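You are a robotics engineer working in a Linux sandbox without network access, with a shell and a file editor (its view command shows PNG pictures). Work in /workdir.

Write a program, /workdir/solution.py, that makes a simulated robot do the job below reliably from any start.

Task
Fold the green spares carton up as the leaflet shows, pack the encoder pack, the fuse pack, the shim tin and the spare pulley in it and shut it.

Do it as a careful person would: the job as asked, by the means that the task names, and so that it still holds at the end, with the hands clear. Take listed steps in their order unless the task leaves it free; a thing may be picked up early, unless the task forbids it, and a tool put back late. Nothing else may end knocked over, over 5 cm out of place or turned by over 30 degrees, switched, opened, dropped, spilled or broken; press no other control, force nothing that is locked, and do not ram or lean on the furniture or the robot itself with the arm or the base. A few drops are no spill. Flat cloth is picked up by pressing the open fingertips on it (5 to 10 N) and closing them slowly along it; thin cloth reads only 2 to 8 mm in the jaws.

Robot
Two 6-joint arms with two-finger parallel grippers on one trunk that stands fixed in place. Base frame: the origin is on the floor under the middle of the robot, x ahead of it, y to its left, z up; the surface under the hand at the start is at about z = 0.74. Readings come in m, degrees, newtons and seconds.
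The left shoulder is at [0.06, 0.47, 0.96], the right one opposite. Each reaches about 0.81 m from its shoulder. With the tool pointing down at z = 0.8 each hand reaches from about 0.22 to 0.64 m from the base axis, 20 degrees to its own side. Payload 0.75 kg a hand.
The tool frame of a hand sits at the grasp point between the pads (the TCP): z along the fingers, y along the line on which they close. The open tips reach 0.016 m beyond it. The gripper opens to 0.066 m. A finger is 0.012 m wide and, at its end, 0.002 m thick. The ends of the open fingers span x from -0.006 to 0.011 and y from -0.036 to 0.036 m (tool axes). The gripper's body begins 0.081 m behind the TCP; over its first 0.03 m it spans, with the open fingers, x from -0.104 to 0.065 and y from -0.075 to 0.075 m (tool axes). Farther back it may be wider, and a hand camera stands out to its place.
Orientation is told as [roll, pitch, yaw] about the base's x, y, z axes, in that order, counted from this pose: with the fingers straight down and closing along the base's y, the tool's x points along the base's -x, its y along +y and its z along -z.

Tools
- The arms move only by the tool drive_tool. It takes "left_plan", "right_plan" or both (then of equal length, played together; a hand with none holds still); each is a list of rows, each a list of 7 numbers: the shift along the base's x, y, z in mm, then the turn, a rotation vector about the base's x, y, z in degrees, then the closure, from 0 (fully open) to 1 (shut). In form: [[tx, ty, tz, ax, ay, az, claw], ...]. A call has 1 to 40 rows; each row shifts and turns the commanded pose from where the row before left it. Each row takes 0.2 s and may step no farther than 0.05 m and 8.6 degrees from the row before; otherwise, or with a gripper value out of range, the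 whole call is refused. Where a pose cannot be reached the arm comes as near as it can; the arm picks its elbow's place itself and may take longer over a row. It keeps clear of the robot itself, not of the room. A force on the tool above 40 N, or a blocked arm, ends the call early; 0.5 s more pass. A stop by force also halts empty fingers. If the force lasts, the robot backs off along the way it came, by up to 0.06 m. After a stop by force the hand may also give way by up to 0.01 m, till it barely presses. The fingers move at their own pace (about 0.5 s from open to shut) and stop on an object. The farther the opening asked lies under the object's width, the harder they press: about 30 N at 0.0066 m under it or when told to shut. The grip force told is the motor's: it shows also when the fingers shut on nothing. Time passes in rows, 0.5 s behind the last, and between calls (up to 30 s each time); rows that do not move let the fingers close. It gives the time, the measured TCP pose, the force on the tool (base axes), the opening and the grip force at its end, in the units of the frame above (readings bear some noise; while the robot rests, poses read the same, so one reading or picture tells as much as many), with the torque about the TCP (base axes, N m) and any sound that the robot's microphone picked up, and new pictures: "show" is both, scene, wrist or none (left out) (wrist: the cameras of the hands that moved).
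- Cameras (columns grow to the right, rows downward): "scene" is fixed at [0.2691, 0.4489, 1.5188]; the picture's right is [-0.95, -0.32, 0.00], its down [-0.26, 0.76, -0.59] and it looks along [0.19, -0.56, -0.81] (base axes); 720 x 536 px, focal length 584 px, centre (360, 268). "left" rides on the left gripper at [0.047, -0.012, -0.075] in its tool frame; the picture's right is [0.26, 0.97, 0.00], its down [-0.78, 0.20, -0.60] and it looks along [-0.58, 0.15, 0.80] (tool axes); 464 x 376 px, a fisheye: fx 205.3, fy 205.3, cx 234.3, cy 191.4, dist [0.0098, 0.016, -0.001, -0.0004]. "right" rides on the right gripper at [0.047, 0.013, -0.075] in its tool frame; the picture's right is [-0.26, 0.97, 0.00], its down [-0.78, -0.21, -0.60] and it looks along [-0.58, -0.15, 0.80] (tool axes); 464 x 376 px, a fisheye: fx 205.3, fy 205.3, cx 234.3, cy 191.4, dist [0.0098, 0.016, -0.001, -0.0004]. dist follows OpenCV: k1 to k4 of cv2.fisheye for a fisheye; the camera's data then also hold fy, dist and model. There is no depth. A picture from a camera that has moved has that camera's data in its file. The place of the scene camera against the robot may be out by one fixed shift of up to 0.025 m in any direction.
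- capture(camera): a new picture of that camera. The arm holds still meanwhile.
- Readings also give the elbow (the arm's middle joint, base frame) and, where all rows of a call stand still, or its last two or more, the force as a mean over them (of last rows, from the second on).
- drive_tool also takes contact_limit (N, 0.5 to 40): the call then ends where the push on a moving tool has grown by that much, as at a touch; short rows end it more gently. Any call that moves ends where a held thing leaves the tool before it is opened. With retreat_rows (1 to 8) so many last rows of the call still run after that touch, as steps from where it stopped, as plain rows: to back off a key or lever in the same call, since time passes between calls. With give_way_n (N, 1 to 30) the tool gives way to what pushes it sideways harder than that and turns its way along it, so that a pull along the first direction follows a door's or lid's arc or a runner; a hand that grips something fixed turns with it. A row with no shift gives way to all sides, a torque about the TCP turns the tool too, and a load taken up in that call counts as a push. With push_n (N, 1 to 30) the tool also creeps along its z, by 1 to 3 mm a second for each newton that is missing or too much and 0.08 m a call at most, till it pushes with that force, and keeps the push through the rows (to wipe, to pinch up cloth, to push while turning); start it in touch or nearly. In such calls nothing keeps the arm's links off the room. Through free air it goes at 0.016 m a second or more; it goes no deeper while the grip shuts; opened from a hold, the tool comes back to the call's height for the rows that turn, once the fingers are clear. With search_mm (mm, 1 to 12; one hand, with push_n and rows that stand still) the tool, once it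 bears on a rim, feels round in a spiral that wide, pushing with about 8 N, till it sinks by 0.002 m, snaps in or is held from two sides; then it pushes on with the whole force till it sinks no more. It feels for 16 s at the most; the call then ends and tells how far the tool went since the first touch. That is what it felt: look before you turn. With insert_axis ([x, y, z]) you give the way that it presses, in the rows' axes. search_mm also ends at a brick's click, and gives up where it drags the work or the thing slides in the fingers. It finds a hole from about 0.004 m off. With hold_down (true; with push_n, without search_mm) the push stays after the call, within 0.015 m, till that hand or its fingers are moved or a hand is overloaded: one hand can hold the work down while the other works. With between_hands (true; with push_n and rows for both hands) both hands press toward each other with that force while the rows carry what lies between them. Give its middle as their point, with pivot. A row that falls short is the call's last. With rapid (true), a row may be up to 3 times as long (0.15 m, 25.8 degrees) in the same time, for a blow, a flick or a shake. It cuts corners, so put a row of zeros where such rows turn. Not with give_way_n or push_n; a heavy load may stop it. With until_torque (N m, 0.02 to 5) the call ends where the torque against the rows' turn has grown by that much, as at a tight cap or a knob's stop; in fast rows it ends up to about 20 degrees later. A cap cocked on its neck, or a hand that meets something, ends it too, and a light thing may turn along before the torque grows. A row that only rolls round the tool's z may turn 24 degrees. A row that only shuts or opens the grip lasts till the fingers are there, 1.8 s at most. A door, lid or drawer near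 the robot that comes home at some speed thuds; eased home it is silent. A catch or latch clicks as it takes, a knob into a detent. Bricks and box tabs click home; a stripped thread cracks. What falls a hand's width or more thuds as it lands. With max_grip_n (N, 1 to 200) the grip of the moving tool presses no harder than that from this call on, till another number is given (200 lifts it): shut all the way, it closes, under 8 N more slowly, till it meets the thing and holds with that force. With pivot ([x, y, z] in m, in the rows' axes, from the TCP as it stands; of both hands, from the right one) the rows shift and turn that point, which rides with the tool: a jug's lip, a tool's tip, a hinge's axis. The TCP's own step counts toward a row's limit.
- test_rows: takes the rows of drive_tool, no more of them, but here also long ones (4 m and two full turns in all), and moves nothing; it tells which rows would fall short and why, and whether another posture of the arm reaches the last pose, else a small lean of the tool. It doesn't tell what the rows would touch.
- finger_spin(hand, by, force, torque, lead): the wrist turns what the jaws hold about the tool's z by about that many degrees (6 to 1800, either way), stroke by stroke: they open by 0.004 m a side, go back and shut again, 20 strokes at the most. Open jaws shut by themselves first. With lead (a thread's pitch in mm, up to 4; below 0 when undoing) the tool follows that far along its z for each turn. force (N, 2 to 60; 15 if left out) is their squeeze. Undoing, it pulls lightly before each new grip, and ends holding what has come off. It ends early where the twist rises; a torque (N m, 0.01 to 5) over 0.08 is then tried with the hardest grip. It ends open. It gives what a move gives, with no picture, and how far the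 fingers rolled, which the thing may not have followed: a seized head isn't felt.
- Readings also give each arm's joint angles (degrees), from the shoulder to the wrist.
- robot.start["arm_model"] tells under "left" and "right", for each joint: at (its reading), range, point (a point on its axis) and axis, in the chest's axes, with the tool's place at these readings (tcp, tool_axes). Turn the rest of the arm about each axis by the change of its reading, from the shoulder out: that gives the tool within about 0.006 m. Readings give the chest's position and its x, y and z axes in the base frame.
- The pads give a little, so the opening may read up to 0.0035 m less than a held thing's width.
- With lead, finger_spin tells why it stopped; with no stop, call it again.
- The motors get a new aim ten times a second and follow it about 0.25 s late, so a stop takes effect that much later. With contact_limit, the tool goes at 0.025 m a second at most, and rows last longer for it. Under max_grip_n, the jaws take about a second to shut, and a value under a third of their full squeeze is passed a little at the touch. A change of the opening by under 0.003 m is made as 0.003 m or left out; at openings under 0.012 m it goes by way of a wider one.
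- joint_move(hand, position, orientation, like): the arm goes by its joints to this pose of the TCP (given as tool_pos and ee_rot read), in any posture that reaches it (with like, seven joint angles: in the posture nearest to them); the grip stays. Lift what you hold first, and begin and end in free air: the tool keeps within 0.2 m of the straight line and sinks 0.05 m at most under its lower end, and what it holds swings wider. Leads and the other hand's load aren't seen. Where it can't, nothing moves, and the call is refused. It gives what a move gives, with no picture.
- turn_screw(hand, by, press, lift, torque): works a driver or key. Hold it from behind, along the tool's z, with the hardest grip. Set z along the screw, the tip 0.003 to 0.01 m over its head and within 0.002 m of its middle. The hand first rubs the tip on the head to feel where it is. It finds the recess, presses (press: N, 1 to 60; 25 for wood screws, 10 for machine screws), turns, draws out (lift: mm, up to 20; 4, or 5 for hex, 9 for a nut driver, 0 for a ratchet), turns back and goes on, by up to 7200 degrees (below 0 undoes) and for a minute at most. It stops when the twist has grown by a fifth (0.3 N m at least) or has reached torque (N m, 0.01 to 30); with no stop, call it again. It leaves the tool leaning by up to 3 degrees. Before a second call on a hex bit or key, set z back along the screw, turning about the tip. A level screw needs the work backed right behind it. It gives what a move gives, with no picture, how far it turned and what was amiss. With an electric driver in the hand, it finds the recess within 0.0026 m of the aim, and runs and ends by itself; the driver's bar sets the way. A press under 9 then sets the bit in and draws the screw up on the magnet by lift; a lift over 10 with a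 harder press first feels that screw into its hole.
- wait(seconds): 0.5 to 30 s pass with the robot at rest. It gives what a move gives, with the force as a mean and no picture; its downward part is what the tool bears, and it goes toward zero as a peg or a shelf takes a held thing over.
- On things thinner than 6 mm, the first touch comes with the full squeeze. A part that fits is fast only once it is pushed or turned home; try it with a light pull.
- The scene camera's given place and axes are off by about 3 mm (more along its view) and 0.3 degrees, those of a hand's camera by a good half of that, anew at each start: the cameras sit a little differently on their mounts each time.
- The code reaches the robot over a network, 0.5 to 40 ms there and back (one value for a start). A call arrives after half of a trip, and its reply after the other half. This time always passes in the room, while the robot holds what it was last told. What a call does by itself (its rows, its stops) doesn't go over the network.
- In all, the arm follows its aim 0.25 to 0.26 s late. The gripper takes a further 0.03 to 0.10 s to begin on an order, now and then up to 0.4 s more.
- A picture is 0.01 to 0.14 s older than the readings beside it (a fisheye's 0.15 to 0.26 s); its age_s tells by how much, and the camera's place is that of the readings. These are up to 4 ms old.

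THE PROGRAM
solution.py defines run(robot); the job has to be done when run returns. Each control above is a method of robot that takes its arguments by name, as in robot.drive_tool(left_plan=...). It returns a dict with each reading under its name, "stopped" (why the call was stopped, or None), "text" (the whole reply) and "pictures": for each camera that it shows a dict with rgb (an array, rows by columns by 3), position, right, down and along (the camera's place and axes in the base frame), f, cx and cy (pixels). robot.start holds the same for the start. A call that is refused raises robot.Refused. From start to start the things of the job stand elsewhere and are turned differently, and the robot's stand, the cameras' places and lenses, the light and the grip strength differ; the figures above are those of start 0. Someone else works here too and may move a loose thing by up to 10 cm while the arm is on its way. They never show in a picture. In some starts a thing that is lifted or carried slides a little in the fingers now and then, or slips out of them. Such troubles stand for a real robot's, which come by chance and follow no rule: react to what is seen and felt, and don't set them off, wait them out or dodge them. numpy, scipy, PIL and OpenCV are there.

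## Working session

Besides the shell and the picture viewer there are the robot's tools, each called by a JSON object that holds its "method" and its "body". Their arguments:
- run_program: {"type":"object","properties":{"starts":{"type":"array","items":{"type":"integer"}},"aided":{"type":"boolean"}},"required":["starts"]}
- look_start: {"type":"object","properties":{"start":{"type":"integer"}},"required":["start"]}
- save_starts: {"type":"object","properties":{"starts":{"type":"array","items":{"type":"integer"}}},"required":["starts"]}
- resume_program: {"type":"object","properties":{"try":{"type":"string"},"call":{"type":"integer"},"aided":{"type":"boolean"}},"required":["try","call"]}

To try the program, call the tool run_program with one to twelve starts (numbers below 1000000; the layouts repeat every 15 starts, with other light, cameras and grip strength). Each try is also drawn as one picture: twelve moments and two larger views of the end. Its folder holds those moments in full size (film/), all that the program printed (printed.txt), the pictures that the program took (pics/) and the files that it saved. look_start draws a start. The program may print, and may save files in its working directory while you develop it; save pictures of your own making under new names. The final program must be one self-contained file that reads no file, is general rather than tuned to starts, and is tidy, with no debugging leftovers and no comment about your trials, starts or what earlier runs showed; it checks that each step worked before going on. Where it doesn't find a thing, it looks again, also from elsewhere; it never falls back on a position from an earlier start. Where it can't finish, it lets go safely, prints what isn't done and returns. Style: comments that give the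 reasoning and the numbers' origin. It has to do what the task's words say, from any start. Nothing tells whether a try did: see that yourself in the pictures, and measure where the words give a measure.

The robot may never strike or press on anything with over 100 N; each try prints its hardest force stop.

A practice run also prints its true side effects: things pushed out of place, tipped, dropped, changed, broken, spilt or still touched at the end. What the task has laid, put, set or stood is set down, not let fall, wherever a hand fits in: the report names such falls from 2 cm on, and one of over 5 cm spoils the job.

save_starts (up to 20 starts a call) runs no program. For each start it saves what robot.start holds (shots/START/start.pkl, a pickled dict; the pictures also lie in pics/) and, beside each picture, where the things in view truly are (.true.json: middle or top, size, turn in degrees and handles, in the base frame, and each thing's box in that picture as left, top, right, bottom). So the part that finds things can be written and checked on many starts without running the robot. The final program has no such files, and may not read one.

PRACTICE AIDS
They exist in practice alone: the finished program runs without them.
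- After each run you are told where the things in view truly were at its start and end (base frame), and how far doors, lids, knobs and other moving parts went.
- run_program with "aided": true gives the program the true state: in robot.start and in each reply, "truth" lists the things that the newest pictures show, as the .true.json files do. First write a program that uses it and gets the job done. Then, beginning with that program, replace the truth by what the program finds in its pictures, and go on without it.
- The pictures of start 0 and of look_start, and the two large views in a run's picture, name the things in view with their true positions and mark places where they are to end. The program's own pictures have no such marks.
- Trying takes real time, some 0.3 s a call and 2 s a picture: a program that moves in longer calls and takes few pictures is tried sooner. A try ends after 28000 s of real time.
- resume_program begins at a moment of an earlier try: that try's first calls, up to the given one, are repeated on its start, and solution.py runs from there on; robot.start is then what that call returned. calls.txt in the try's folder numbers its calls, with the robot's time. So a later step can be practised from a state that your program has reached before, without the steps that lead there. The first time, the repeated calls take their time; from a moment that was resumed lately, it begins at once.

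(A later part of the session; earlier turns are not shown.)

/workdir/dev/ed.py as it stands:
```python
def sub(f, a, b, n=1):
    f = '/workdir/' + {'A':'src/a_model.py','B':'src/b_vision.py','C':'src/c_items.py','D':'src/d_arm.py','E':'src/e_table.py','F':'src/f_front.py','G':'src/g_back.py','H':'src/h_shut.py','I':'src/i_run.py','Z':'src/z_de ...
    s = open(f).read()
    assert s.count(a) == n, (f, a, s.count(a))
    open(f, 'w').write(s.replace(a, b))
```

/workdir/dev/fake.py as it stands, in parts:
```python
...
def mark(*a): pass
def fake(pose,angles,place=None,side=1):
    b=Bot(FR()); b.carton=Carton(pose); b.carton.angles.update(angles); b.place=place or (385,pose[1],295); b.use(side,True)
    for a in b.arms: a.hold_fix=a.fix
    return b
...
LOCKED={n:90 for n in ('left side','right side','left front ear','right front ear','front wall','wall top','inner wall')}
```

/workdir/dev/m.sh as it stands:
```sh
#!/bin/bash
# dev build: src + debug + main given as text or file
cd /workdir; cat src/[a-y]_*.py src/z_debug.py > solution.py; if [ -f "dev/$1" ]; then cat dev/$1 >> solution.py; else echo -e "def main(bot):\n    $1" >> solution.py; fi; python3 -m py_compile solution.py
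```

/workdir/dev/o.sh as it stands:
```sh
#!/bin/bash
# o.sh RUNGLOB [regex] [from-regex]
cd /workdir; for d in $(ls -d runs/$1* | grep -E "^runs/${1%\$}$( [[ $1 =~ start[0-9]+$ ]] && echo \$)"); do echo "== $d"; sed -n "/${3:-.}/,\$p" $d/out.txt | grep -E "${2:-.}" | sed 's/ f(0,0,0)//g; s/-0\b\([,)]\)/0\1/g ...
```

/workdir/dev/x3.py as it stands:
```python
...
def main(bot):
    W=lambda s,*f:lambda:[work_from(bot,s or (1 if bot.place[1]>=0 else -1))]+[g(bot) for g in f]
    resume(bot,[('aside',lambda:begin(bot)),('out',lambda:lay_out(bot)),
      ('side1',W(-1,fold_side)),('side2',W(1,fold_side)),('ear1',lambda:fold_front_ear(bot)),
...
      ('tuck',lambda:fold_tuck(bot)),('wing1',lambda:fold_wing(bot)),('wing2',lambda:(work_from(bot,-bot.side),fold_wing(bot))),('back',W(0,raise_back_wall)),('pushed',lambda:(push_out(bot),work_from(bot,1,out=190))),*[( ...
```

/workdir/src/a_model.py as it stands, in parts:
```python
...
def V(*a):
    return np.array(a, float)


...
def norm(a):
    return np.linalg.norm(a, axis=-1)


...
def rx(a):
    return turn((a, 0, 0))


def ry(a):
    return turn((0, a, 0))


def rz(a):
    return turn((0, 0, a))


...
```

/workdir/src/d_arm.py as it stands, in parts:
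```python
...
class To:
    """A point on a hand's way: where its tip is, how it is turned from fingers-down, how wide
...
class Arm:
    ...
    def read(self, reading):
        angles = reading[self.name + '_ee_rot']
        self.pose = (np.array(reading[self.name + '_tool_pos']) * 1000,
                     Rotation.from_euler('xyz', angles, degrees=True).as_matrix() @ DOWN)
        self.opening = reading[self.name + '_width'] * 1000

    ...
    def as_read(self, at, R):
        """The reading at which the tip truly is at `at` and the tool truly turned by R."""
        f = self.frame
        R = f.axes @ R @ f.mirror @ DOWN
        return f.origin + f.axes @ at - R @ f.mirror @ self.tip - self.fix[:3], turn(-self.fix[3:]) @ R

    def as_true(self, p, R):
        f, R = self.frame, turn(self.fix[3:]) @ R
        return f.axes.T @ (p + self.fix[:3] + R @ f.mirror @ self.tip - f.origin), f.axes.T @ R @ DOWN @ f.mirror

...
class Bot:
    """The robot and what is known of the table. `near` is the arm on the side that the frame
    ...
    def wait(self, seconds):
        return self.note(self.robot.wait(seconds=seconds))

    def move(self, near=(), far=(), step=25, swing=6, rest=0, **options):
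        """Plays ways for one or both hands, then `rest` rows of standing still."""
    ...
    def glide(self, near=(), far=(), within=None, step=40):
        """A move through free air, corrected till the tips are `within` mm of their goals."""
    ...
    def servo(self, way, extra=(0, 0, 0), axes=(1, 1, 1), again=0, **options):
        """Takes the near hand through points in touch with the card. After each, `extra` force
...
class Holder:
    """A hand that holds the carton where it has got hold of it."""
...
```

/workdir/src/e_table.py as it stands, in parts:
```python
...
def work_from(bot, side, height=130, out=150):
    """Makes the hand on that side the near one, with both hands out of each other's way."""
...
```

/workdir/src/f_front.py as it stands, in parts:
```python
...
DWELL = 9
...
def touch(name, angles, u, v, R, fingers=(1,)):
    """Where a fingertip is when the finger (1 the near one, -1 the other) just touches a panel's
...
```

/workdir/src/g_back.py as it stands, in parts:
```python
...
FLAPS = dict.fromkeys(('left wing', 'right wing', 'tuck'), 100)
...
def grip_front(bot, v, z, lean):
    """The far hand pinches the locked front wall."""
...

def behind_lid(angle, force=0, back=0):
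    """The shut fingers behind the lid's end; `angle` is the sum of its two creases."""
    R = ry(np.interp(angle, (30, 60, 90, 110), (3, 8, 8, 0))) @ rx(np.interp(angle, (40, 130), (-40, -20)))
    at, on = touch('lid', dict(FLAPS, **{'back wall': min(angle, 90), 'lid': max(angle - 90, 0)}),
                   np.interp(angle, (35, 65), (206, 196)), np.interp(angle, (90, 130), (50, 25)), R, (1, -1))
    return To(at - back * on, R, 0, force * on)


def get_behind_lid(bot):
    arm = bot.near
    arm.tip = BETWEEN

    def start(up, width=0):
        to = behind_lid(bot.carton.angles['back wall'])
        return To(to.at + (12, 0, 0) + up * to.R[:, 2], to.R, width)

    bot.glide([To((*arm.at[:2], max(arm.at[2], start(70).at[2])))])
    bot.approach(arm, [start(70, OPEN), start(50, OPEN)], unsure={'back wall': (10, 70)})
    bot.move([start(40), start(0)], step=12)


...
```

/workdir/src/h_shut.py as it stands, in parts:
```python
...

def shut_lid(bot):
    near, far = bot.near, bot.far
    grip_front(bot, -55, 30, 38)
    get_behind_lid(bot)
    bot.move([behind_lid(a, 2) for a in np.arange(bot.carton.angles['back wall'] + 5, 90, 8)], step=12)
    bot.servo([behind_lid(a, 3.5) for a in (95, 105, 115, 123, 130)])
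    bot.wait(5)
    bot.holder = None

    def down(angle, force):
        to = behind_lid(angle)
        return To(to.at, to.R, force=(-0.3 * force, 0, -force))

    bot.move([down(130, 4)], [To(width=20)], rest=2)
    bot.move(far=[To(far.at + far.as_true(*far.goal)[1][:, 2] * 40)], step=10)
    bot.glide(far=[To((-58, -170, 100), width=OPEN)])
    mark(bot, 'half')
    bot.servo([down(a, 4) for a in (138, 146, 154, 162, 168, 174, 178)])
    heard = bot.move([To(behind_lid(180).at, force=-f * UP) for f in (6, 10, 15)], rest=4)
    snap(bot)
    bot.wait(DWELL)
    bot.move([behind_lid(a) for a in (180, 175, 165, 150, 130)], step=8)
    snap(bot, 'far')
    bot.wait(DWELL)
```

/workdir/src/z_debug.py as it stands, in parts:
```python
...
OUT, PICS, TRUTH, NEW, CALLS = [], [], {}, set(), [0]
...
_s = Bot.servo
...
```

{"method": "resume_program", "body": {"try": "055_start13", "call": 512, "aided": true}}

```text
start 13: the program ran to its end; ended at 925 s after 66 calls; force stops 0; side effects: kit box front is still touched; kit box lid is still touched; picture: runs/056_start13/film.png
truly, at the start (base frame, m): green spares carton middle [0.401, -0.005, 0.741], turned -90.0 degrees; encoder pack middle [0.282, 0.165, 0.749], turned -58.0 degrees; green spares carton inside top [0.403, -0.005, 0.743], turned -90.0 degrees; fuse pack middle [0.343, -0.231, 0.749], turned -85.0 degrees; shim tin middle [0.512, -0.162, 0.749], turned 178.0 degrees; spare pulley middle [0.508, 0.212, 0.748], turned -80.0 degrees; green spares carton left front ear middle [0.315, 0.108, 0.741], turned to -0.0 degrees (shut 90.0, open 0.0); green spares carton left side middle [0.4, 0.109, 0.741], turned to 0.0 degrees (shut 90.0, open 0.0); green spares carton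 front wall middle [0.318, -0.005, 0.741], turned to -0.0 degrees (shut 90.0, open 0.0); green spares carton wall top middle [0.293, -0.005, 0.741], turned to -0.0 degrees (shut 90.0, open 0.0); green spares carton inner wall middle [0.269, -0.005, 0.741], turned to 0.0 degrees (shut 90.0, open 0.0); green spares carton left back ear middle [0.483, 0.109, 0.741], turned to 0.0 degrees (shut 90.0, open 0.0); green spares carton right front ear middle [0.316, -0.118, 0.741], turned to -0.0 degrees (shut 90.0, open 0.0); green spares carton right side middle [0.402, -0.118, 0.741], turned to 0.0 degrees (shut 90.0, open 0.0); yellow tray middle [0.405, 0.32, 0.752], turned -180.0 degrees; green spares carton back wall middle [0.484, -0.004, 0.741], turned to -0.0 degrees (shut 90.0, open 0.0)
truly, at the end (base frame, m): green spares carton middle [0.256, -0.027, 0.741], turned -78.0 degrees; encoder pack middle [0.238, 0.021, 0.752], turned 15.0 degrees; green spares carton inside top [0.258, -0.027, 0.743], turned -78.0 degrees; fuse pack middle [0.295, -0.068, 0.752], turned 16.0 degrees; shim tin middle [0.286, -0.018, 0.752], turned 163.0 degrees; spare pulley middle [0.241, -0.039, 0.751], turned -51.0 degrees; green spares carton lid flap middle [0.327, -0.011, 0.89], turned to 102.4 degrees (shut 90.0, open 0.0); green spares carton lid middle [0.339, -0.009, 0.837], turned to 22.1 degrees (shut 90.0, open 0.0); green spares carton left lid wing middle [0.306, 0.07, 0.84], turned to 103.0 degrees (shut 90.0, open 0.0); green spares carton right lid wing middle [0.342, -0.093, 0.84], turned to 102.9 degrees (shut 90.0, open 0.0); green spares carton right side middle [0.276, -0.116, 0.763], turned to 91.6 degrees (shut 90.0, open 0.0); green spares carton back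 wall middle [0.326, -0.012, 0.761], turned to 63.5 degrees (shut 90.0, open 0.0); green spares carton left back ear middle [0.298, 0.05, 0.762], turned to 92.3 degrees (shut 90.0, open 0.0); green spares carton right back ear middle [0.327, -0.079, 0.762], turned to 91.6 degrees (shut 90.0, open 0.0); green spares carton left side middle [0.236, 0.062, 0.763], turned to 91.3 degrees (shut 90.0, open 0.0); green spares carton wall top middle [0.199, -0.04, 0.785], turned to 85.8 degrees (shut 90.0, open 0.0)
truly, parts that move: green spares carton left front ear turns from 90 (shut) to 0 (open) degrees: -0 at the start, -0 to -0 on the way, -0 at the end; green spares carton left side turns from 90 (shut) to 0 (open) degrees: 0 at the start, 0 to 91.7 on the way, 91.3 at the end; green spares carton front wall turns from 90 (shut) to 0 (open) degrees: -0 at the start, -0 to 90.5 on the way, 89.3 at the end; green spares carton wall top turns from 90 (shut) to 0 (open) degrees: -0 at the start, -0 to 89.3 on the way, 85.8 at the end; green spares carton inner wall turns from 90 (shut) to 0 (open) degrees: 0 at the start, 0 to 93.8 on the way, 93.2 at the end; green spares carton left back ear turns from 90 (shut) to 0 (open) degrees: 0 at the start, 0 to 92.3 on the way, 92.3 at the end; green spares carton right front ear turns from 90 (shut) to 0 (open) degrees: -0 at the start, -0 to 89.9 on the way, 89.6 at the end; green spares carton right side turns from 90 (shut) to 0 (open) degrees: 0 at the start, 0 to 91.7 on the way, 91.6 at the end
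```

```bash
cd /workdir; W=170 dev/o.sh 056_start13 . 'MARK pspa' | sed 's/lbe=92 rbe=9.//; s/llw=103 rlw=103 lf=102//; s/est None//; s/w0\/2[0-9]//' | cut -c1-160 | head -62
```

```text
== runs/056_start13
MARK pspa call 530 t 860.2
[862] work_from:1224 L(0,150,129) e(0.5,-0.2,-1.0) F(2,-1,2) w66/0 R(1,-150,128) e(0.5,-0.0,-1.5) F(1,1,2) w66/0 
[866] grip_front:1545 R(-58,-88,68) e(-0.1,-1.7,-1.3) F(-2,-5,3) w36/0 
   >> #3 grip_front:1545 r m0.85 fix(-1.4,0.6,2.5,0.9,3.0,0.1) true (337,0,1) est (0.8,-3.5,-0.9)   fw=89~84 bw=45 
[868] grip_front:1546 R(-58,-70,48) e(0.0,-0.7,-1.3) F(-3,-4,4) w36/0 
[870] grip_front:1547 R(-57,-57,28) e(0.7,-1.8,-1.9) F(-3,-4,3) w8/33 
[871] get_behind_lid:1674 L(-6,155,134) e(0.1,0.7,0.9) F(4,-3,-4) w66/0 
[874] get_behind_lid:1675 L(200,80,119) e(-0.2,-1.1,1.5) F(-12,6,1) w66/0 
   >> #4 get_behind_lid:1675 l m0.90 fix(-1.8,-2.3,-1.8,1.9,-0.2,-0.6) true (337,1,1) est (2.4,-0.6,0.1)   fw=90~84 wt=87~92 bw=45 
[875] get_behind_lid:1676 L(194,51,82) e(0.2,1.2,0.8) F(-12,7,2)  
[878] shut_lid:1743 L(87,46,132) e(-3.8,-3.7,-1.3) f(-2,0,0) F(11,-8,-2)  
[879] shut_lid:1744 L(53,42,134) e(-9.3,-5.7,-2.2) f(-3,0,0) F(9,-8,-2)  R(-60,-59,28) e(1.1,-0.9,-1.9) f(2,0,-4) F(-4,-3,6) w8/33 
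   >> #5 (1,1,1) true (338,2,1)    wt=87 iw=94 bw=45 l=9 
[880] shut_lid:1744 L(43,41,134) e(-1.0,-0.4,-0.4) f(-2,1,0) F(9,-6,0)  R(-59,-58,28) e(1.7,-0.5,-2.0) f(1,-1,-4) F(-1,-2,8) w8/32 
   >> #6 (1,1,1) true (338,2,2)    wt=87 iw=94 bw=45 l=14 
[881] shut_lid:1744 L(29,36,130) e(-0.8,0.4,-0.2) f(-2,1,0) F(9,-9,0)  R(-59,-59,28) e(1.4,-0.8,-2.0) f(0,-2,-4) F(-4,0,6) w8/33 
   >> #7 (2,0,1) true (337,2,2)    wt=87 iw=94 bw=45 l=23 
[882] shut_lid:1744 L(18,31,123) e(0.7,1.1,-1.1) f(-1,0,-1) F(0,1,2)  R(-59,-59,28) e(1.3,-0.8,-2.1) f(-1,-3,-4) F(-1,1,8) w8/32 
   >> #8 (2,0,1) true (337,2,2)    wt=87 iw=94 bw=45 l=31 
[882] shut_lid:1744 L(8,26,118) e(0.7,0.6,-0.4) f(-1,0,-1) F(-5,8,2)  R(-59,-59,28) e(1.3,-0.8,-2.0) f(-1,-4,-4) F(0,2,7) w8/33 
   >> #9 (1,0,1) true (337,2,2)    wt=87 iw=94 bw=45 l=38 
[889] shut_lid:1752 L(6,27,114) e(-1.1,1.6,-4.7) f(-1,0,-4) F(-4,7,0)  R(-61,-59,26) e(-0.6,-1.3,-3.6) F(-4,-3,2) w20/0 
[891] shut_lid:1753 R(-60,-85,57) e(-0.1,0.2,0.5) F(3,4,-6) w20/0 
[892] shut_lid:1754 R(-58,-170,102) e(0.4,-0.3,1.6) F(4,5,-5) w66/0 
MARK half call 555 t 893.3
[894] shut_lid:1756 L(-7,27,103) e(-4.8,1.6,-7.1) f(-1,0,-4) F(8,-9,-2)  
   >> #10 (0,0,3) true (294,0,18)    wt=86 iw=93 bw=87 l=27 
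[895] shut_lid:1756 L(-11,27,97) e(0.2,1.7,-2.6) f(-1,0,-1) F(7,-9,-2)  
   >> #11 (0,0,4) true (270,-6,25)    wt=86 iw=93 bw=77 l=25 
[896] shut_lid:1756 L(-19,25,90) e(-0.1,0.2,1.2) f(-1,0,0) F(6,-5,1)  
   >> #12 (1,0,3) true (270,-6,25)    wt=86 iw=93 bw=83 l=25 
[896] shut_lid:1756 L(-22,27,76) e(1.8,1.8,-0.5) f(-1,0,-1) F(4,-1,4)  
   >> #13 (1,-1,3) true (270,-6,25)    wt=86 iw=93 bw=89 l=25 
[897] shut_lid:1756 L(-24,26,67) e(3.3,1.5,0.2) f(-1,-1,-1) F(3,0,4)  
   >> #14 (0,-1,3) true (269,-9,23)    wt=86 iw=93 bw=91 l=26 
[898] shut_lid:1756 L(-25,26,57) e(4.4,1.1,0.5) f(-1,-1,-1) F(3,-1,4)  
   >> #15 (-1,-1,3) true (264,-17,19)    wt=86 iw=93 bw=91 l=26 
[899] shut_lid:1756 L(-26,26,52) e(3.5,0.6,1.2) f(-2,-1,-1) F(5,-1,5)  
   >> #16 (-1,-1,3) true (259,-24,15)    wt=86 iw=93 bw=91 l=27 
[901] shut_lid:1757 L(-26,28,46) e(3.6,2.6,-1.4) f(0,0,-15) F(4,-3,20)  
   >> #17  true (256,-26,13)    wt=86 iw=93 bw=91 l=27 
   >> #18 dwell true (256,-26,13)    wt=86 iw=93 bw=91 l=27 
[914] shut_lid:1760 L(7,25,119) e(0.1,0.2,0.9) F(-3,4,-3)  
   >> #19  true (256,-27,12)    wt=86 iw=93 bw=64 l=22 
   >> #20 dwell true (256,-27,12)    wt=86 iw=93 bw=64 l=22 
MARK shut call 578 t 924.8
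END t=925 calls=578 pics=21 real=128 cpu=2 from 16:49:32
```

```bash
cd /workdir; python3 - <<'E'
exec(open('/workdir/dev/ed.py').read())
s=open('src/g_back.py').read()
a=s.index('def behind_lid'); b=s.index('def get_behind_lid')
s=s[:a]+'''def behind_lid(angle, force=0, back=0, v=50):
    """The shut fingers behind the lid's end; `angle` is the sum of its two creases."""
    R = ry(np.interp(angle, (30, 60), (3, 10))) @ rx(np.interp(angle, (40, 90), (-40, -28)))
    angles = dict(FLAPS, **{'back wall': min(angle, 90), 'lid': max(angle - 90, 0)})
    at, on = touch('lid', angles, np.interp(angle, (35, 65, 140, 170), (206, 196, 196, 190)), v, R, (1, -1))
    return To(at - back * on, R, 0, force * on)


'''+s[b:]
open('src/g_back.py','w').write(s)
s=open('src/h_shut.py').read()
s=s[:s.index('def shut_lid')]+'''def crease_lid(bot):
    """Bending the lid's crease would tip the carton over, so its front wall is pinched for the
    first 40 degrees; beyond them the flaps would meet the fingers."""
    grip_front(bot, -55, 30, 42)
    get_behind_lid(bot)
    bot.move([behind_lid(a, 2) for a in np.arange(bot.carton.angles['back wall'] + 5, 90, 8)], step=12)
    bot.servo([behind_lid(a, 3) for a in (95, 105, 115, 124, 132)])
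    bot.wait(DWELL)
    bot.move([behind_lid(a) for a in (124, 114, 104, 94, 84)] + [behind_lid(80, back=3)], step=12)
    bot.holder = None
    bot.carton.angles.update({'back wall': 62, 'lid': 22})


def shut_lid(bot):
    """The far hand stands before the carton, in line with the push on the lid."""
    far, v = bot.far, -42
    R = rx(46) @ rz(90)
    bot.move(far=[To(width=20), To(), To(far.at + far.as_true(*far.goal)[1][:, 2] * 38)], step=10)
    stop = V(-63 - 9, v - 6, 32)  # the fingers' back meets the wall's top
    bot.glide([behind_lid(80, back=3, v=v)], [To(stop + (-8, 0, 0) + 35 * R[:, 2], R, 0), To(stop + (-8, 0, 0))], step=15)
    bot.move(far=[To(stop)], step=4)
    bot.holder = Holder(far, 0, 8)
    mark(bot, 'half')
    bot.move([behind_lid(a, 1, v=v) for a in (88, 96, 104, 112)], step=12)
    bot.servo([behind_lid(a, 3, v=v) for a in (120, 128, 136, 144, 152, 160, 168, 174, 178)])
    heard = bot.move([behind_lid(180, f, v=v) for f in (6, 10, 15)], rest=4)
    snap(bot)
    bot.wait(DWELL)
    bot.move([behind_lid(a, v=v) for a in (180, 175, 165, 150, 130)], step=8)
    snap(bot, 'far')
    bot.wait(DWELL)
'''
open('src/h_shut.py','w').write(s)
sub('dev/x3.py',"('shut',W(0,shut_lid))","('crease',W(0,crease_lid)),('shut',lambda:shut_lid(bot))")
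E
cat > /tmp/t.py <<'E'
exec(open('/workdir/dev/fake.py').read())
snap=lambda *a:0
_bl=behind_lid
def behind_lid(angle,*a,**k):
    LAST[0]=angle; return _bl(angle,*a,**k)
LAST=[0]
_sv=Bot.servo
def sv(s,way,*a,**k):
    for to in way:
        # lid angle from the tip's place
        ang=min(range(60,181),key=lambda x:norm((_bl(x).at-to.at)[[0,2]])); s.carton.angles.update({'back wall':min(ang,90),'lid':max(ang-90,0)})
        s.near.goal=s.near.as_read(to.at,to.R); _s(s,[to])
Bot.servo=sv
ang=dict(LOCKED,**{'left back ear':92,'right back ear':92,'back wall':46},**{k:103 for k in FLAPS})
for side in (1,-1):
  b=fake((340,0,0),ang); work_from(b,side); OUT.clear(); crease_lid(b); shut_lid(b); print('\n'.join(l[:150] for l in OUT if '!!' in l)); print()
E
python3 /tmp/t.py | cut -c1-170 | head -30; dev/m.sh x3.py
```

```text
(no output)
```

{"method": "resume_program", "body": {"try": "056_start13", "call": 530, "aided": true}}

```text
start 13: the program ran to its end; ended at 937 s after 51 calls; force stops 0; side effects: kit box lid is still touched; picture: runs/057_start13/film.png
truly, at the start (base frame, m): green spares carton middle [0.401, -0.005, 0.741], turned -90.0 degrees; encoder pack middle [0.282, 0.165, 0.749], turned -58.0 degrees; green spares carton inside top [0.403, -0.005, 0.743], turned -90.0 degrees; fuse pack middle [0.343, -0.231, 0.749], turned -85.0 degrees; shim tin middle [0.512, -0.162, 0.749], turned 178.0 degrees; spare pulley middle [0.508, 0.212, 0.748], turned -80.0 degrees; green spares carton left front ear middle [0.315, 0.108, 0.741], turned to -0.0 degrees (shut 90.0, open 0.0); green spares carton left side middle [0.4, 0.109, 0.741], turned to 0.0 degrees (shut 90.0, open 0.0); green spares carton front wall middle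 [0.318, -0.005, 0.741], turned to -0.0 degrees (shut 90.0, open 0.0); green spares carton wall top middle [0.293, -0.005, 0.741], turned to -0.0 degrees (shut 90.0, open 0.0); green spares carton inner wall middle [0.269, -0.005, 0.741], turned to 0.0 degrees (shut 90.0, open 0.0); green spares carton left back ear middle [0.483, 0.109, 0.741], turned to 0.0 degrees (shut 90.0, open 0.0); green spares carton right front ear middle [0.316, -0.118, 0.741], turned to -0.0 degrees (shut 90.0, open 0.0); green spares carton right side middle [0.402, -0.118, 0.741], turned to 0.0 degrees (shut 90.0, open 0.0); yellow tray middle [0.405, 0.32, 0.752], turned -180.0 degrees; green spares carton back wall middle [0.484, -0.004, 0.741], turned to -0.0 degrees (shut 90.0, open 0.0)
truly, at the end (base frame, m): green spares carton middle [0.344, 0.004, 0.741], turned -86.0 degrees; encoder pack middle [0.336, 0.053, 0.752], turned 5.0 degrees; green spares carton inside top [0.346, 0.004, 0.743], turned -86.0 degrees; fuse pack middle [0.372, -0.045, 0.752], turned 5.0 degrees; shim tin middle [0.372, 0.004, 0.752], turned 151.0 degrees; spare pulley middle [0.327, -0.006, 0.751], turned -64.0 degrees; green spares carton lid flap middle [0.325, 0.002, 0.845], turned to 102.4 degrees (shut 90.0, open 0.0); green spares carton wall top middle [0.286, 0.0, 0.785], turned to 85.6 degrees (shut 90.0, open 0.0); green spares carton front wall middle [0.283, 0.0, 0.763], turned to 89.3 degrees (shut 90.0, open 0.0); green spares carton inner wall middle [0.29, 0.0, 0.764], turned to 93.4 degrees (shut 90.0, open 0.0); green spares carton lid middle [0.375, 0.005, 0.822], turned to 61.8 degrees (shut 90.0, open 0.0); green spares carton right lid wing middle [0.368, -0.079, 0.812],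 turned to 103.0 degrees (shut 90.0, open 0.0); green spares carton right side middle [0.35, -0.087, 0.763], turned to 91.4 degrees (shut 90.0, open 0.0); green spares carton right back ear middle [0.407, -0.059, 0.762], turned to 88.9 degrees (shut 90.0, open 0.0); green spares carton back wall middle [0.411, 0.008, 0.762], turned to 75.3 degrees (shut 90.0, open 0.0); green spares carton left lid wing middle [0.358, 0.088, 0.812], turned to 103.0 degrees (shut 90.0, open 0.0)
truly, parts that move: green spares carton left front ear turns from 90 (shut) to 0 (open) degrees: -0 at the start, -0 to 89.9 on the way, 89.9 at the end; green spares carton left side turns from 90 (shut) to 0 (open) degrees: 0 at the start, 0 to 91.4 on the way, 91.3 at the end; green spares carton front wall turns from 90 (shut) to 0 (open) degrees: -0 at the start, -0 to 90.5 on the way, 89.3 at the end; green spares carton wall top turns from 90 (shut) to 0 (open) degrees: -0 at the start, -0 to 88.1 on the way, 85.6 at the end; green spares carton inner wall turns from 90 (shut) to 0 (open) degrees: 0 at the start, 0 to 93.7 on the way, 93.4 at the end; green spares carton left back ear turns from 90 (shut) to 0 (open) degrees: 0 at the start, 0 to 92.3 on the way, 89.2 at the end; green spares carton right front ear turns from 90 (shut) to 0 (open) degrees: -0 at the start, -0 to 89.9 on the way, 89.6 at the end; green spares carton right side turns from 90 (shut) to 0 (open) degrees: 0 at the start, 0 to 91.7 on the way, 91.4 at the end
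```

```bash
cd /workdir; W=170 dev/o.sh 057_start13 . | tail -80; wc -l src/*.py
```

```text
== runs/057_start13
FROM /workdir/runs/056_start13/out.txt pspa
[862] work_from:1224 L(1,150,128) e(0.7,0.2,-1.7) F(0,0,2) w66/0 R(1,-150,129) e(0.5,-0.3,-1.2) F(0,1,3) w66/0 
[866] grip_front:1545 R(-58,-91,65) e(0.2,-2.8,-2.0) F(-3,-4,3) w36/0 
   >> #0 grip_front:1545 r m0.81 fix(-2.3,0.7,3.5,1.5,2.3,0.2) true (337,0,1) est (2.8,-3.9,-0.3)  lbe=92 rbe=91 fw=89~85 bw=45 llw=103 rlw=103 lf=102
[868] grip_front:1546 R(-59,-71,47) e(-0.7,-0.4,-1.0) F(-4,-4,4) w36/0 
[870] grip_front:1547 R(-58,-55,29) e(-0.3,-0.0,-0.6) F(-4,-4,3) w8/33 
[871] get_behind_lid:1674 L(-7,155,137) e(-0.1,-0.5,1.7) F(6,-5,-3) w66/0 
[874] get_behind_lid:1675 L(198,81,122) e(0.1,-0.5,1.8) F(-12,6,1) w66/0 
   >> #1 get_behind_lid:1675 l m0.91 fix(-2.1,-2.4,-1.9,1.9,-0.3,-0.5) true (340,1,2) est (2.0,-0.8,-0.5)  lbe=92 rbe=91 fw=90~85 wt=87 iw=94~90 bw=45 llw=103 rlw=103 lf=
[875] get_behind_lid:1676 L(193,51,82) e(-0.1,1.2,0.3) F(-12,7,2) w0/25 
[878] crease_lid:1744 L(86,47,132) e(-4.9,-3.2,-1.4) f(-2,0,0) F(12,-9,-2) w0/25 
[879] crease_lid:1745 L(53,46,135) e(-7.8,-4.4,-1.6) f(-3,0,0) F(11,-8,-2) w0/25 R(-61,-58,29) e(0.2,0.7,-0.8) f(1,0,-4) F(-4,-4,10) w8/33 
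[880] crease_lid:1745 L(45,51,134) e(1.0,0.9,-1.0) f(-2,0,0) F(11,-8,-1) w0/25 R(-61,-57,29) e(0.3,0.8,-0.8) f(1,-1,-4) F(-2,-3,8) w8/33 
[880] crease_lid:1745 L(29,51,130) e(0.5,0.8,-0.2) f(-2,1,0) F(10,-8,-2) w0/25 R(-61,-57,29) e(0.3,0.9,-0.8) f(0,-1,-4) F(-3,-2,7) w8/33 
[881] crease_lid:1745 L(16,50,124) e(-0.2,-0.0,0.0) f(-2,0,-1) F(10,-7,-1) w0/25 R(-61,-57,29) e(0.3,0.9,-0.8) f(0,-2,-4) F(0,-1,9) w8/33 
[882] crease_lid:1745 L(6,51,116) e(0.9,0.6,-0.2) f(-1,0,-1) F(9,-8,-2) w0/24 R(-61,-57,29) e(0.3,0.9,-0.8) f(-1,-3,-4) F(-2,-3,10) w8/33 
   >> #2 dwell true (341,2,2) est None  lbe=92 rbe=91 wt=87 iw=94 bw=45 l=41 llw=103 rlw=103 lf=102
[895] crease_lid:1747 L(102,50,131) e(0.4,0.2,0.3) F(-9,6,0) w0/24 
MARK crease call 549 t 895.7
[898] shut_lid:1756 R(-60,-84,55) e(0.4,0.6,-0.9) F(4,5,-6) w20/0 
[900] shut_lid:1758 L(102,-41,133) e(1.0,0.8,1.6) F(-12,12,0) w0/24 R(-82,-49,31) e(-1.6,-0.8,-1.4) F(-2,-5,4) w0/22 
[901] shut_lid:1759 R(-76,-46,32) e(-4.5,2.5,0.2) F(-5,-3,6) w0/22 
MARK half call 553 t 901.8
[904] shut_lid:1762 L(31,-42,130) e(-1.8,0.3,-1.9) f(-1,0,0) F(11,-11,-1) w0/24 
[905] shut_lid:1763 L(11,-45,122) e(-11.0,-3.0,-4.9) f(-3,0,-1) F(10,-12,-2) w0/25 R(-75,-45,33) e(-2.8,2.7,0.6) f(1,0,0) F(-5,-2,5) w0/23 
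   >> #3 (1,0,1) true (344,3,3) est None  lbe=92 rbe=91 wt=86 iw=93 bw=91 l=39 llw=103 rlw=103 lf=102
[906] shut_lid:1763 L(9,-42,118) e(-2.4,-0.2,-1.8) f(-1,0,-1) F(10,-11,-1) w0/24 R(-75,-46,33) e(-3.0,2.4,0.5) f(0,-1,0) F(-4,-2,4) w0/23 
   >> #4 (2,0,2) true (344,3,3) est None  lbe=92 rbe=91 wt=86 iw=93 bw=91 l=41 llw=103 rlw=103 lf=102
[906] shut_lid:1763 L(2,-41,111) e(1.0,0.6,-0.8) f(0,0,0) F(9,-11,-2) w0/24 R(-74,-45,33) e(-2.1,3.1,0.8) f(-1,-2,0) F(-1,0,4) w0/23 
   >> #5 (1,0,2) true (344,3,4) est None  lbe=92 rbe=91 wt=86 iw=93 bw=91 l=47 llw=103 rlw=103 lf=102
[907] shut_lid:1763 L(-5,-41,102) e(1.4,0.2,0.7) f(0,0,0) F(9,-10,-2) w0/25 R(-75,-46,32) e(-2.9,2.3,0.0) f(-2,-3,0) F(0,1,3) w0/23 
   >> #6 (1,0,2) true (344,3,4) est None  lbe=92 rbe=91 wt=86 iw=93 bw=91 l=54 llw=103 rlw=103 lf=102
[908] shut_lid:1763 L(-12,-42,91) e(1.4,0.7,1.1) f(0,0,-1) F(2,-1,4) w0/25 R(-76,-47,30) e(-3.9,1.2,-1.5) f(-3,-4,0) F(0,1,4) w0/22 !!NEAR {'l-carton': 6}
   >> #7 (1,-1,1) true (344,3,4) est None  lbe=92 rbe=91 wt=86 iw=93 bw=91 l=62 llw=103 rlw=103 lf=102
[909] shut_lid:1763 L(-17,-42,78) e(1.8,1.1,0.1) f(0,-1,-2) F(2,-1,4) w0/25 R(-76,-47,30) e(-4.1,1.1,-1.9) f(-3,-2,0) F(0,0,2) w0/22 !!NEAR {'l-carton': 2}
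   >> #8 (1,-1,1) true (344,3,4) est None  lbe=92 rbe=91 wt=86 iw=93 bw=91 l=71 llw=103 rlw=103 lf=102
[909] shut_lid:1763 L(-20,-42,65) e(1.1,0.9,-0.1) f(1,-1,-2) F(1,-2,4) w0/24 R(-76,-47,30) e(-4.2,1.0,-2.0) f(-2,-1,0) F(-3,-3,2) w0/22 !!NEAR {'l-carton': 1}
   >> #9 (1,-2,1) true (344,3,4) est None  lbe=92 rbe=91 wt=86 iw=93 bw=91 l=79 llw=103 rlw=103 lf=102
[910] shut_lid:1763 L(-21,-43,56) e(1.6,0.6,-0.2) f(1,-2,-2) F(1,-1,5) w0/26 R(-78,-46,30) e(-5.8,1.7,-2.0) f(-2,1,0) F(-3,-5,1) w0/22 !!NEAR {'l-carton': 1}
   >> #10 (1,-1,1) true (344,3,4) est None  lbe=92 rbe=91 wt=86 iw=93 bw=91 l=85 llw=103 rlw=103 lf=102
[911] shut_lid:1763 L(-21,-43,52) e(3.6,-0.1,1.6) f(1,-1,-2) F(2,-3,4) w0/25 R(-77,-45,30) e(-5.4,2.7,-1.5) f(-1,2,0) F(-2,-3,2) w0/23 !!NEAR {'l-carton': 1}
   >> #11 (0,-1,1) true (344,3,4) est None  lbe=92 rbe=91 wt=86 iw=93 bw=91 l=88 llw=103 rlw=103 lf=102
[913] shut_lid:1764 L(-23,-40,43) e(0.4,1.8,-4.6) f(0,0,-15) F(3,-6,16) w0/25 !!NEAR {'l-carton': 1}
   >> #12  true (344,3,3) est None  lbe=92 rbe=92 wt=86 iw=93 bw=91 l=93 llw=103 rlw=103 lf=103
   >> #13 dwell true (344,4,4) est None  lbe=92 rbe=92 wt=86 iw=93 bw=91 l=94 llw=103 rlw=103 lf=107
[926] shut_lid:1767 L(7,-41,116) e(-0.5,0.7,-2.1) F(-7,7,-1) w0/25 !!NEAR {'l-carton': 1}
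   >> #14  true (344,4,4) est None  lbe=89 rbe=89 wt=86 iw=93 bw=76 l=62 llw=103 rlw=103 lf=102
   >> #15 dwell true (344,4,4) est None  lbe=89 rbe=89 wt=86 iw=93 bw=75 l=62 llw=103 rlw=103 lf=102
MARK shut call 581 t 936.6
END t=937 calls=581 pics=16 real=108 cpu=1 from 16:54:08
  209 src/a_model.py
  270 src/b_vision.py
  152 src/c_items.py
  352 src/d_arm.py
  277 src/e_table.py
  256 src/f_front.py
  184 src/g_back.py
   69 src/h_shut.py
  139 src/z_debug.py
 1908 total
```

```bash
cd /workdir; cat src/h_shut.py; cat dev/x3.py
```

```text
# ---------------------------------------------------------------- packing and shutting

# Each spare's place (u, v) in the order of packing. They leave room for the fingers, and for
# the tuck and the wings, which come down at u < -43 and |v| > 77.
SPOTS = {'encoder pack': (-10, 46), 'fuse pack': (25, -47), 'shim tin': (33, 3), 'spare pulley': (-18, -9)}
OVER_WALLS = GRASP_HEIGHT + 60


def push_out(bot):
    """Makes room between the robot and the carton for a hand at its front."""
    carry(bot, max(340, bot.table.edge() + 80), bot.place[1])


def pack(bot, name):
    grasp = pick_up(bot, name, to_pack=True)
    if grasp.lean != PACKING_LEAN or grasp.width > ITEMS[name][1]:
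        lay_aside(bot, name, grasp)
        grasp = pick_up(bot, name, to_pack=True)
    arm, spot = grasp.arm, SPOTS[name]
    bot.glide(**bot.way(arm, [over(bot.table.items[name], CARRIED, grasp.yaw, grasp.lean)]), step=15)
    bot.use(1, on_carton=True)
    beside = (0, 165 * arm.side)
    bot.glide(**bot.way(arm, [over(beside, CARRIED, 0, grasp.lean), over(beside, OVER_WALLS, 0, grasp.lean)]), step=22)
    check_held(arm, name, grasp.width)
    bot.approach(arm, [over(spot, OVER_WALLS, 0, grasp.lean)])
    set_down(bot, name, grasp, spot, 0, CARD, 6)
    bot.glide(**bot.way(arm, [over(spot, 70, 0, grasp.lean), over((-15, 0), 80, 0, grasp.lean, OPEN)]))
    view = bot.look(arm)
    seen = find_item(view, colours(view), name, bot.carton.pose, 100, CARD)
    if seen is None:
        raise Trouble(f'the {name} is not to be seen in the carton')
    bot.table.packed[name] = V(*(seen[:2] - bot.carton.pose[:2]) @ arm.frame.axes[:2, :2], seen[2] - bot.carton.pose[2])
    log('packed', name, bot.table.packed[name], view.misfit)
    del bot.table.items[name]
    bot.glide(**bot.way(arm, [To((-10, 190 * arm.side, 110))]))


def crease_lid(bot):
    """Bending the lid's crease would tip the carton over, so its front wall is pinched for the
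    first 40 degrees; beyond them the flaps would meet the fingers."""
    grip_front(bot, -55, 30, 42)
    get_behind_lid(bot)
    bot.move([behind_lid(a, 2) for a in np.arange(bot.carton.angles['back wall'] + 5, 90, 8)], step=12)
    bot.servo([behind_lid(a, 3) for a in (95, 105, 115, 124, 132)])
    bot.wait(DWELL)
    bot.move([behind_lid(a) for a in (124, 114, 104, 94, 84)] + [behind_lid(80, back=3)], step=12)
    bot.holder = None
    bot.carton.angles.update({'back wall': 62, 'lid': 22})


def shut_lid(bot):
    """The far hand stands before the carton, in line with the push on the lid."""
    far, v = bot.far, -42
    R = rx(46) @ rz(90)
    bot.move(far=[To(width=20), To(), To(far.at + far.as_true(*far.goal)[1][:, 2] * 38)], step=10)
    stop = V(-63 - 9, v - 6, 32)  # the fingers' back meets the wall's top
    bot.glide([behind_lid(80, back=3, v=v)], [To(stop + (-8, 0, 0) + 35 * R[:, 2], R, 0), To(stop + (-8, 0, 0))], step=15)
    bot.move(far=[To(stop)], step=4)
    bot.holder = Holder(far, 0, 8)
    mark(bot, 'half')
    bot.move([behind_lid(a, 1, v=v) for a in (88, 96, 104, 112)], step=12)
    bot.servo([behind_lid(a, 3, v=v) for a in (120, 128, 136, 144, 152, 160, 168, 174, 178)])
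    heard = bot.move([behind_lid(180, f, v=v) for f in (6, 10, 15)], rest=4)
    snap(bot)
    bot.wait(DWELL)
    bot.move([behind_lid(a, v=v) for a in (180, 175, 165, 150, 130)], step=8)
    snap(bot, 'far')
    bot.wait(DWELL)
SNAP.update(['dwell','shut_lid'])
def main(bot):
    W=lambda s,*f:lambda:[work_from(bot,s or (1 if bot.place[1]>=0 else -1))]+[g(bot) for g in f]
    resume(bot,[('aside',lambda:begin(bot)),('out',lambda:lay_out(bot)),
      ('side1',W(-1,fold_side)),('side2',W(1,fold_side)),('ear1',lambda:fold_front_ear(bot)),
      ('ear2',W(-1,fold_front_ear)),('front',lambda:raise_front_wall(bot)),('square',lambda:square_sides(bot)),('rolled',lambda:roll_inner_wall(bot)),('locked',lambda:press_tabs_home(bot)),
      ('bear1',W(-1,fold_back_ear)),('bear2',W(1,fold_back_ear)),('in',W(0,lambda b:grip_front(b,0,20,12),lambda b:carry(b,max(304,b.place[2]),b.place[1]+20*b.side))),('float',lambda:float_lid(bot)),
      ('tuck',lambda:fold_tuck(bot)),('wing1',lambda:fold_wing(bot)),('wing2',lambda:(work_from(bot,-bot.side),fold_wing(bot))),('back',W(0,raise_back_wall)),('pushed',lambda:(push_out(bot),work_from(bot,1,out=190))),*[('p'+n[:3],lambda n=n:pack(bot,n)) for n in SPOTS],('crease',W(0,crease_lid)),('shut',lambda:shut_lid(bot))])
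```

```bash
cd /workdir; ls runs/057_start13 runs/057_start13/pics | head -50; tail -30 runs/057_start13/printed.txt | cut -c1-300
```

```text
runs/057_start13:
calls.txt
film
film.png
log.pkl
mark_crease.pkl
mark_half.pkl
mark_shut.pkl
out.txt
pics
printed.txt
solution.py

runs/057_start13/pics:
597_right.json
597_right.png
602_left.json
602_left.png
612_left.json
612_left.png
621_left.json
621_left.png
623_left.json
623_left.png
625_left.json
625_left.png
627_left.json
627_left.png
629_left.json
629_left.png
631_left.json
631_left.png
633_left.json
633_left.png
635_left.json
635_left.png
637_left.json
637_left.png
639_left.json
639_left.png
641_left.json
641_left.png
644_right.json
644_right.png
646_left.json
646_left.png
```

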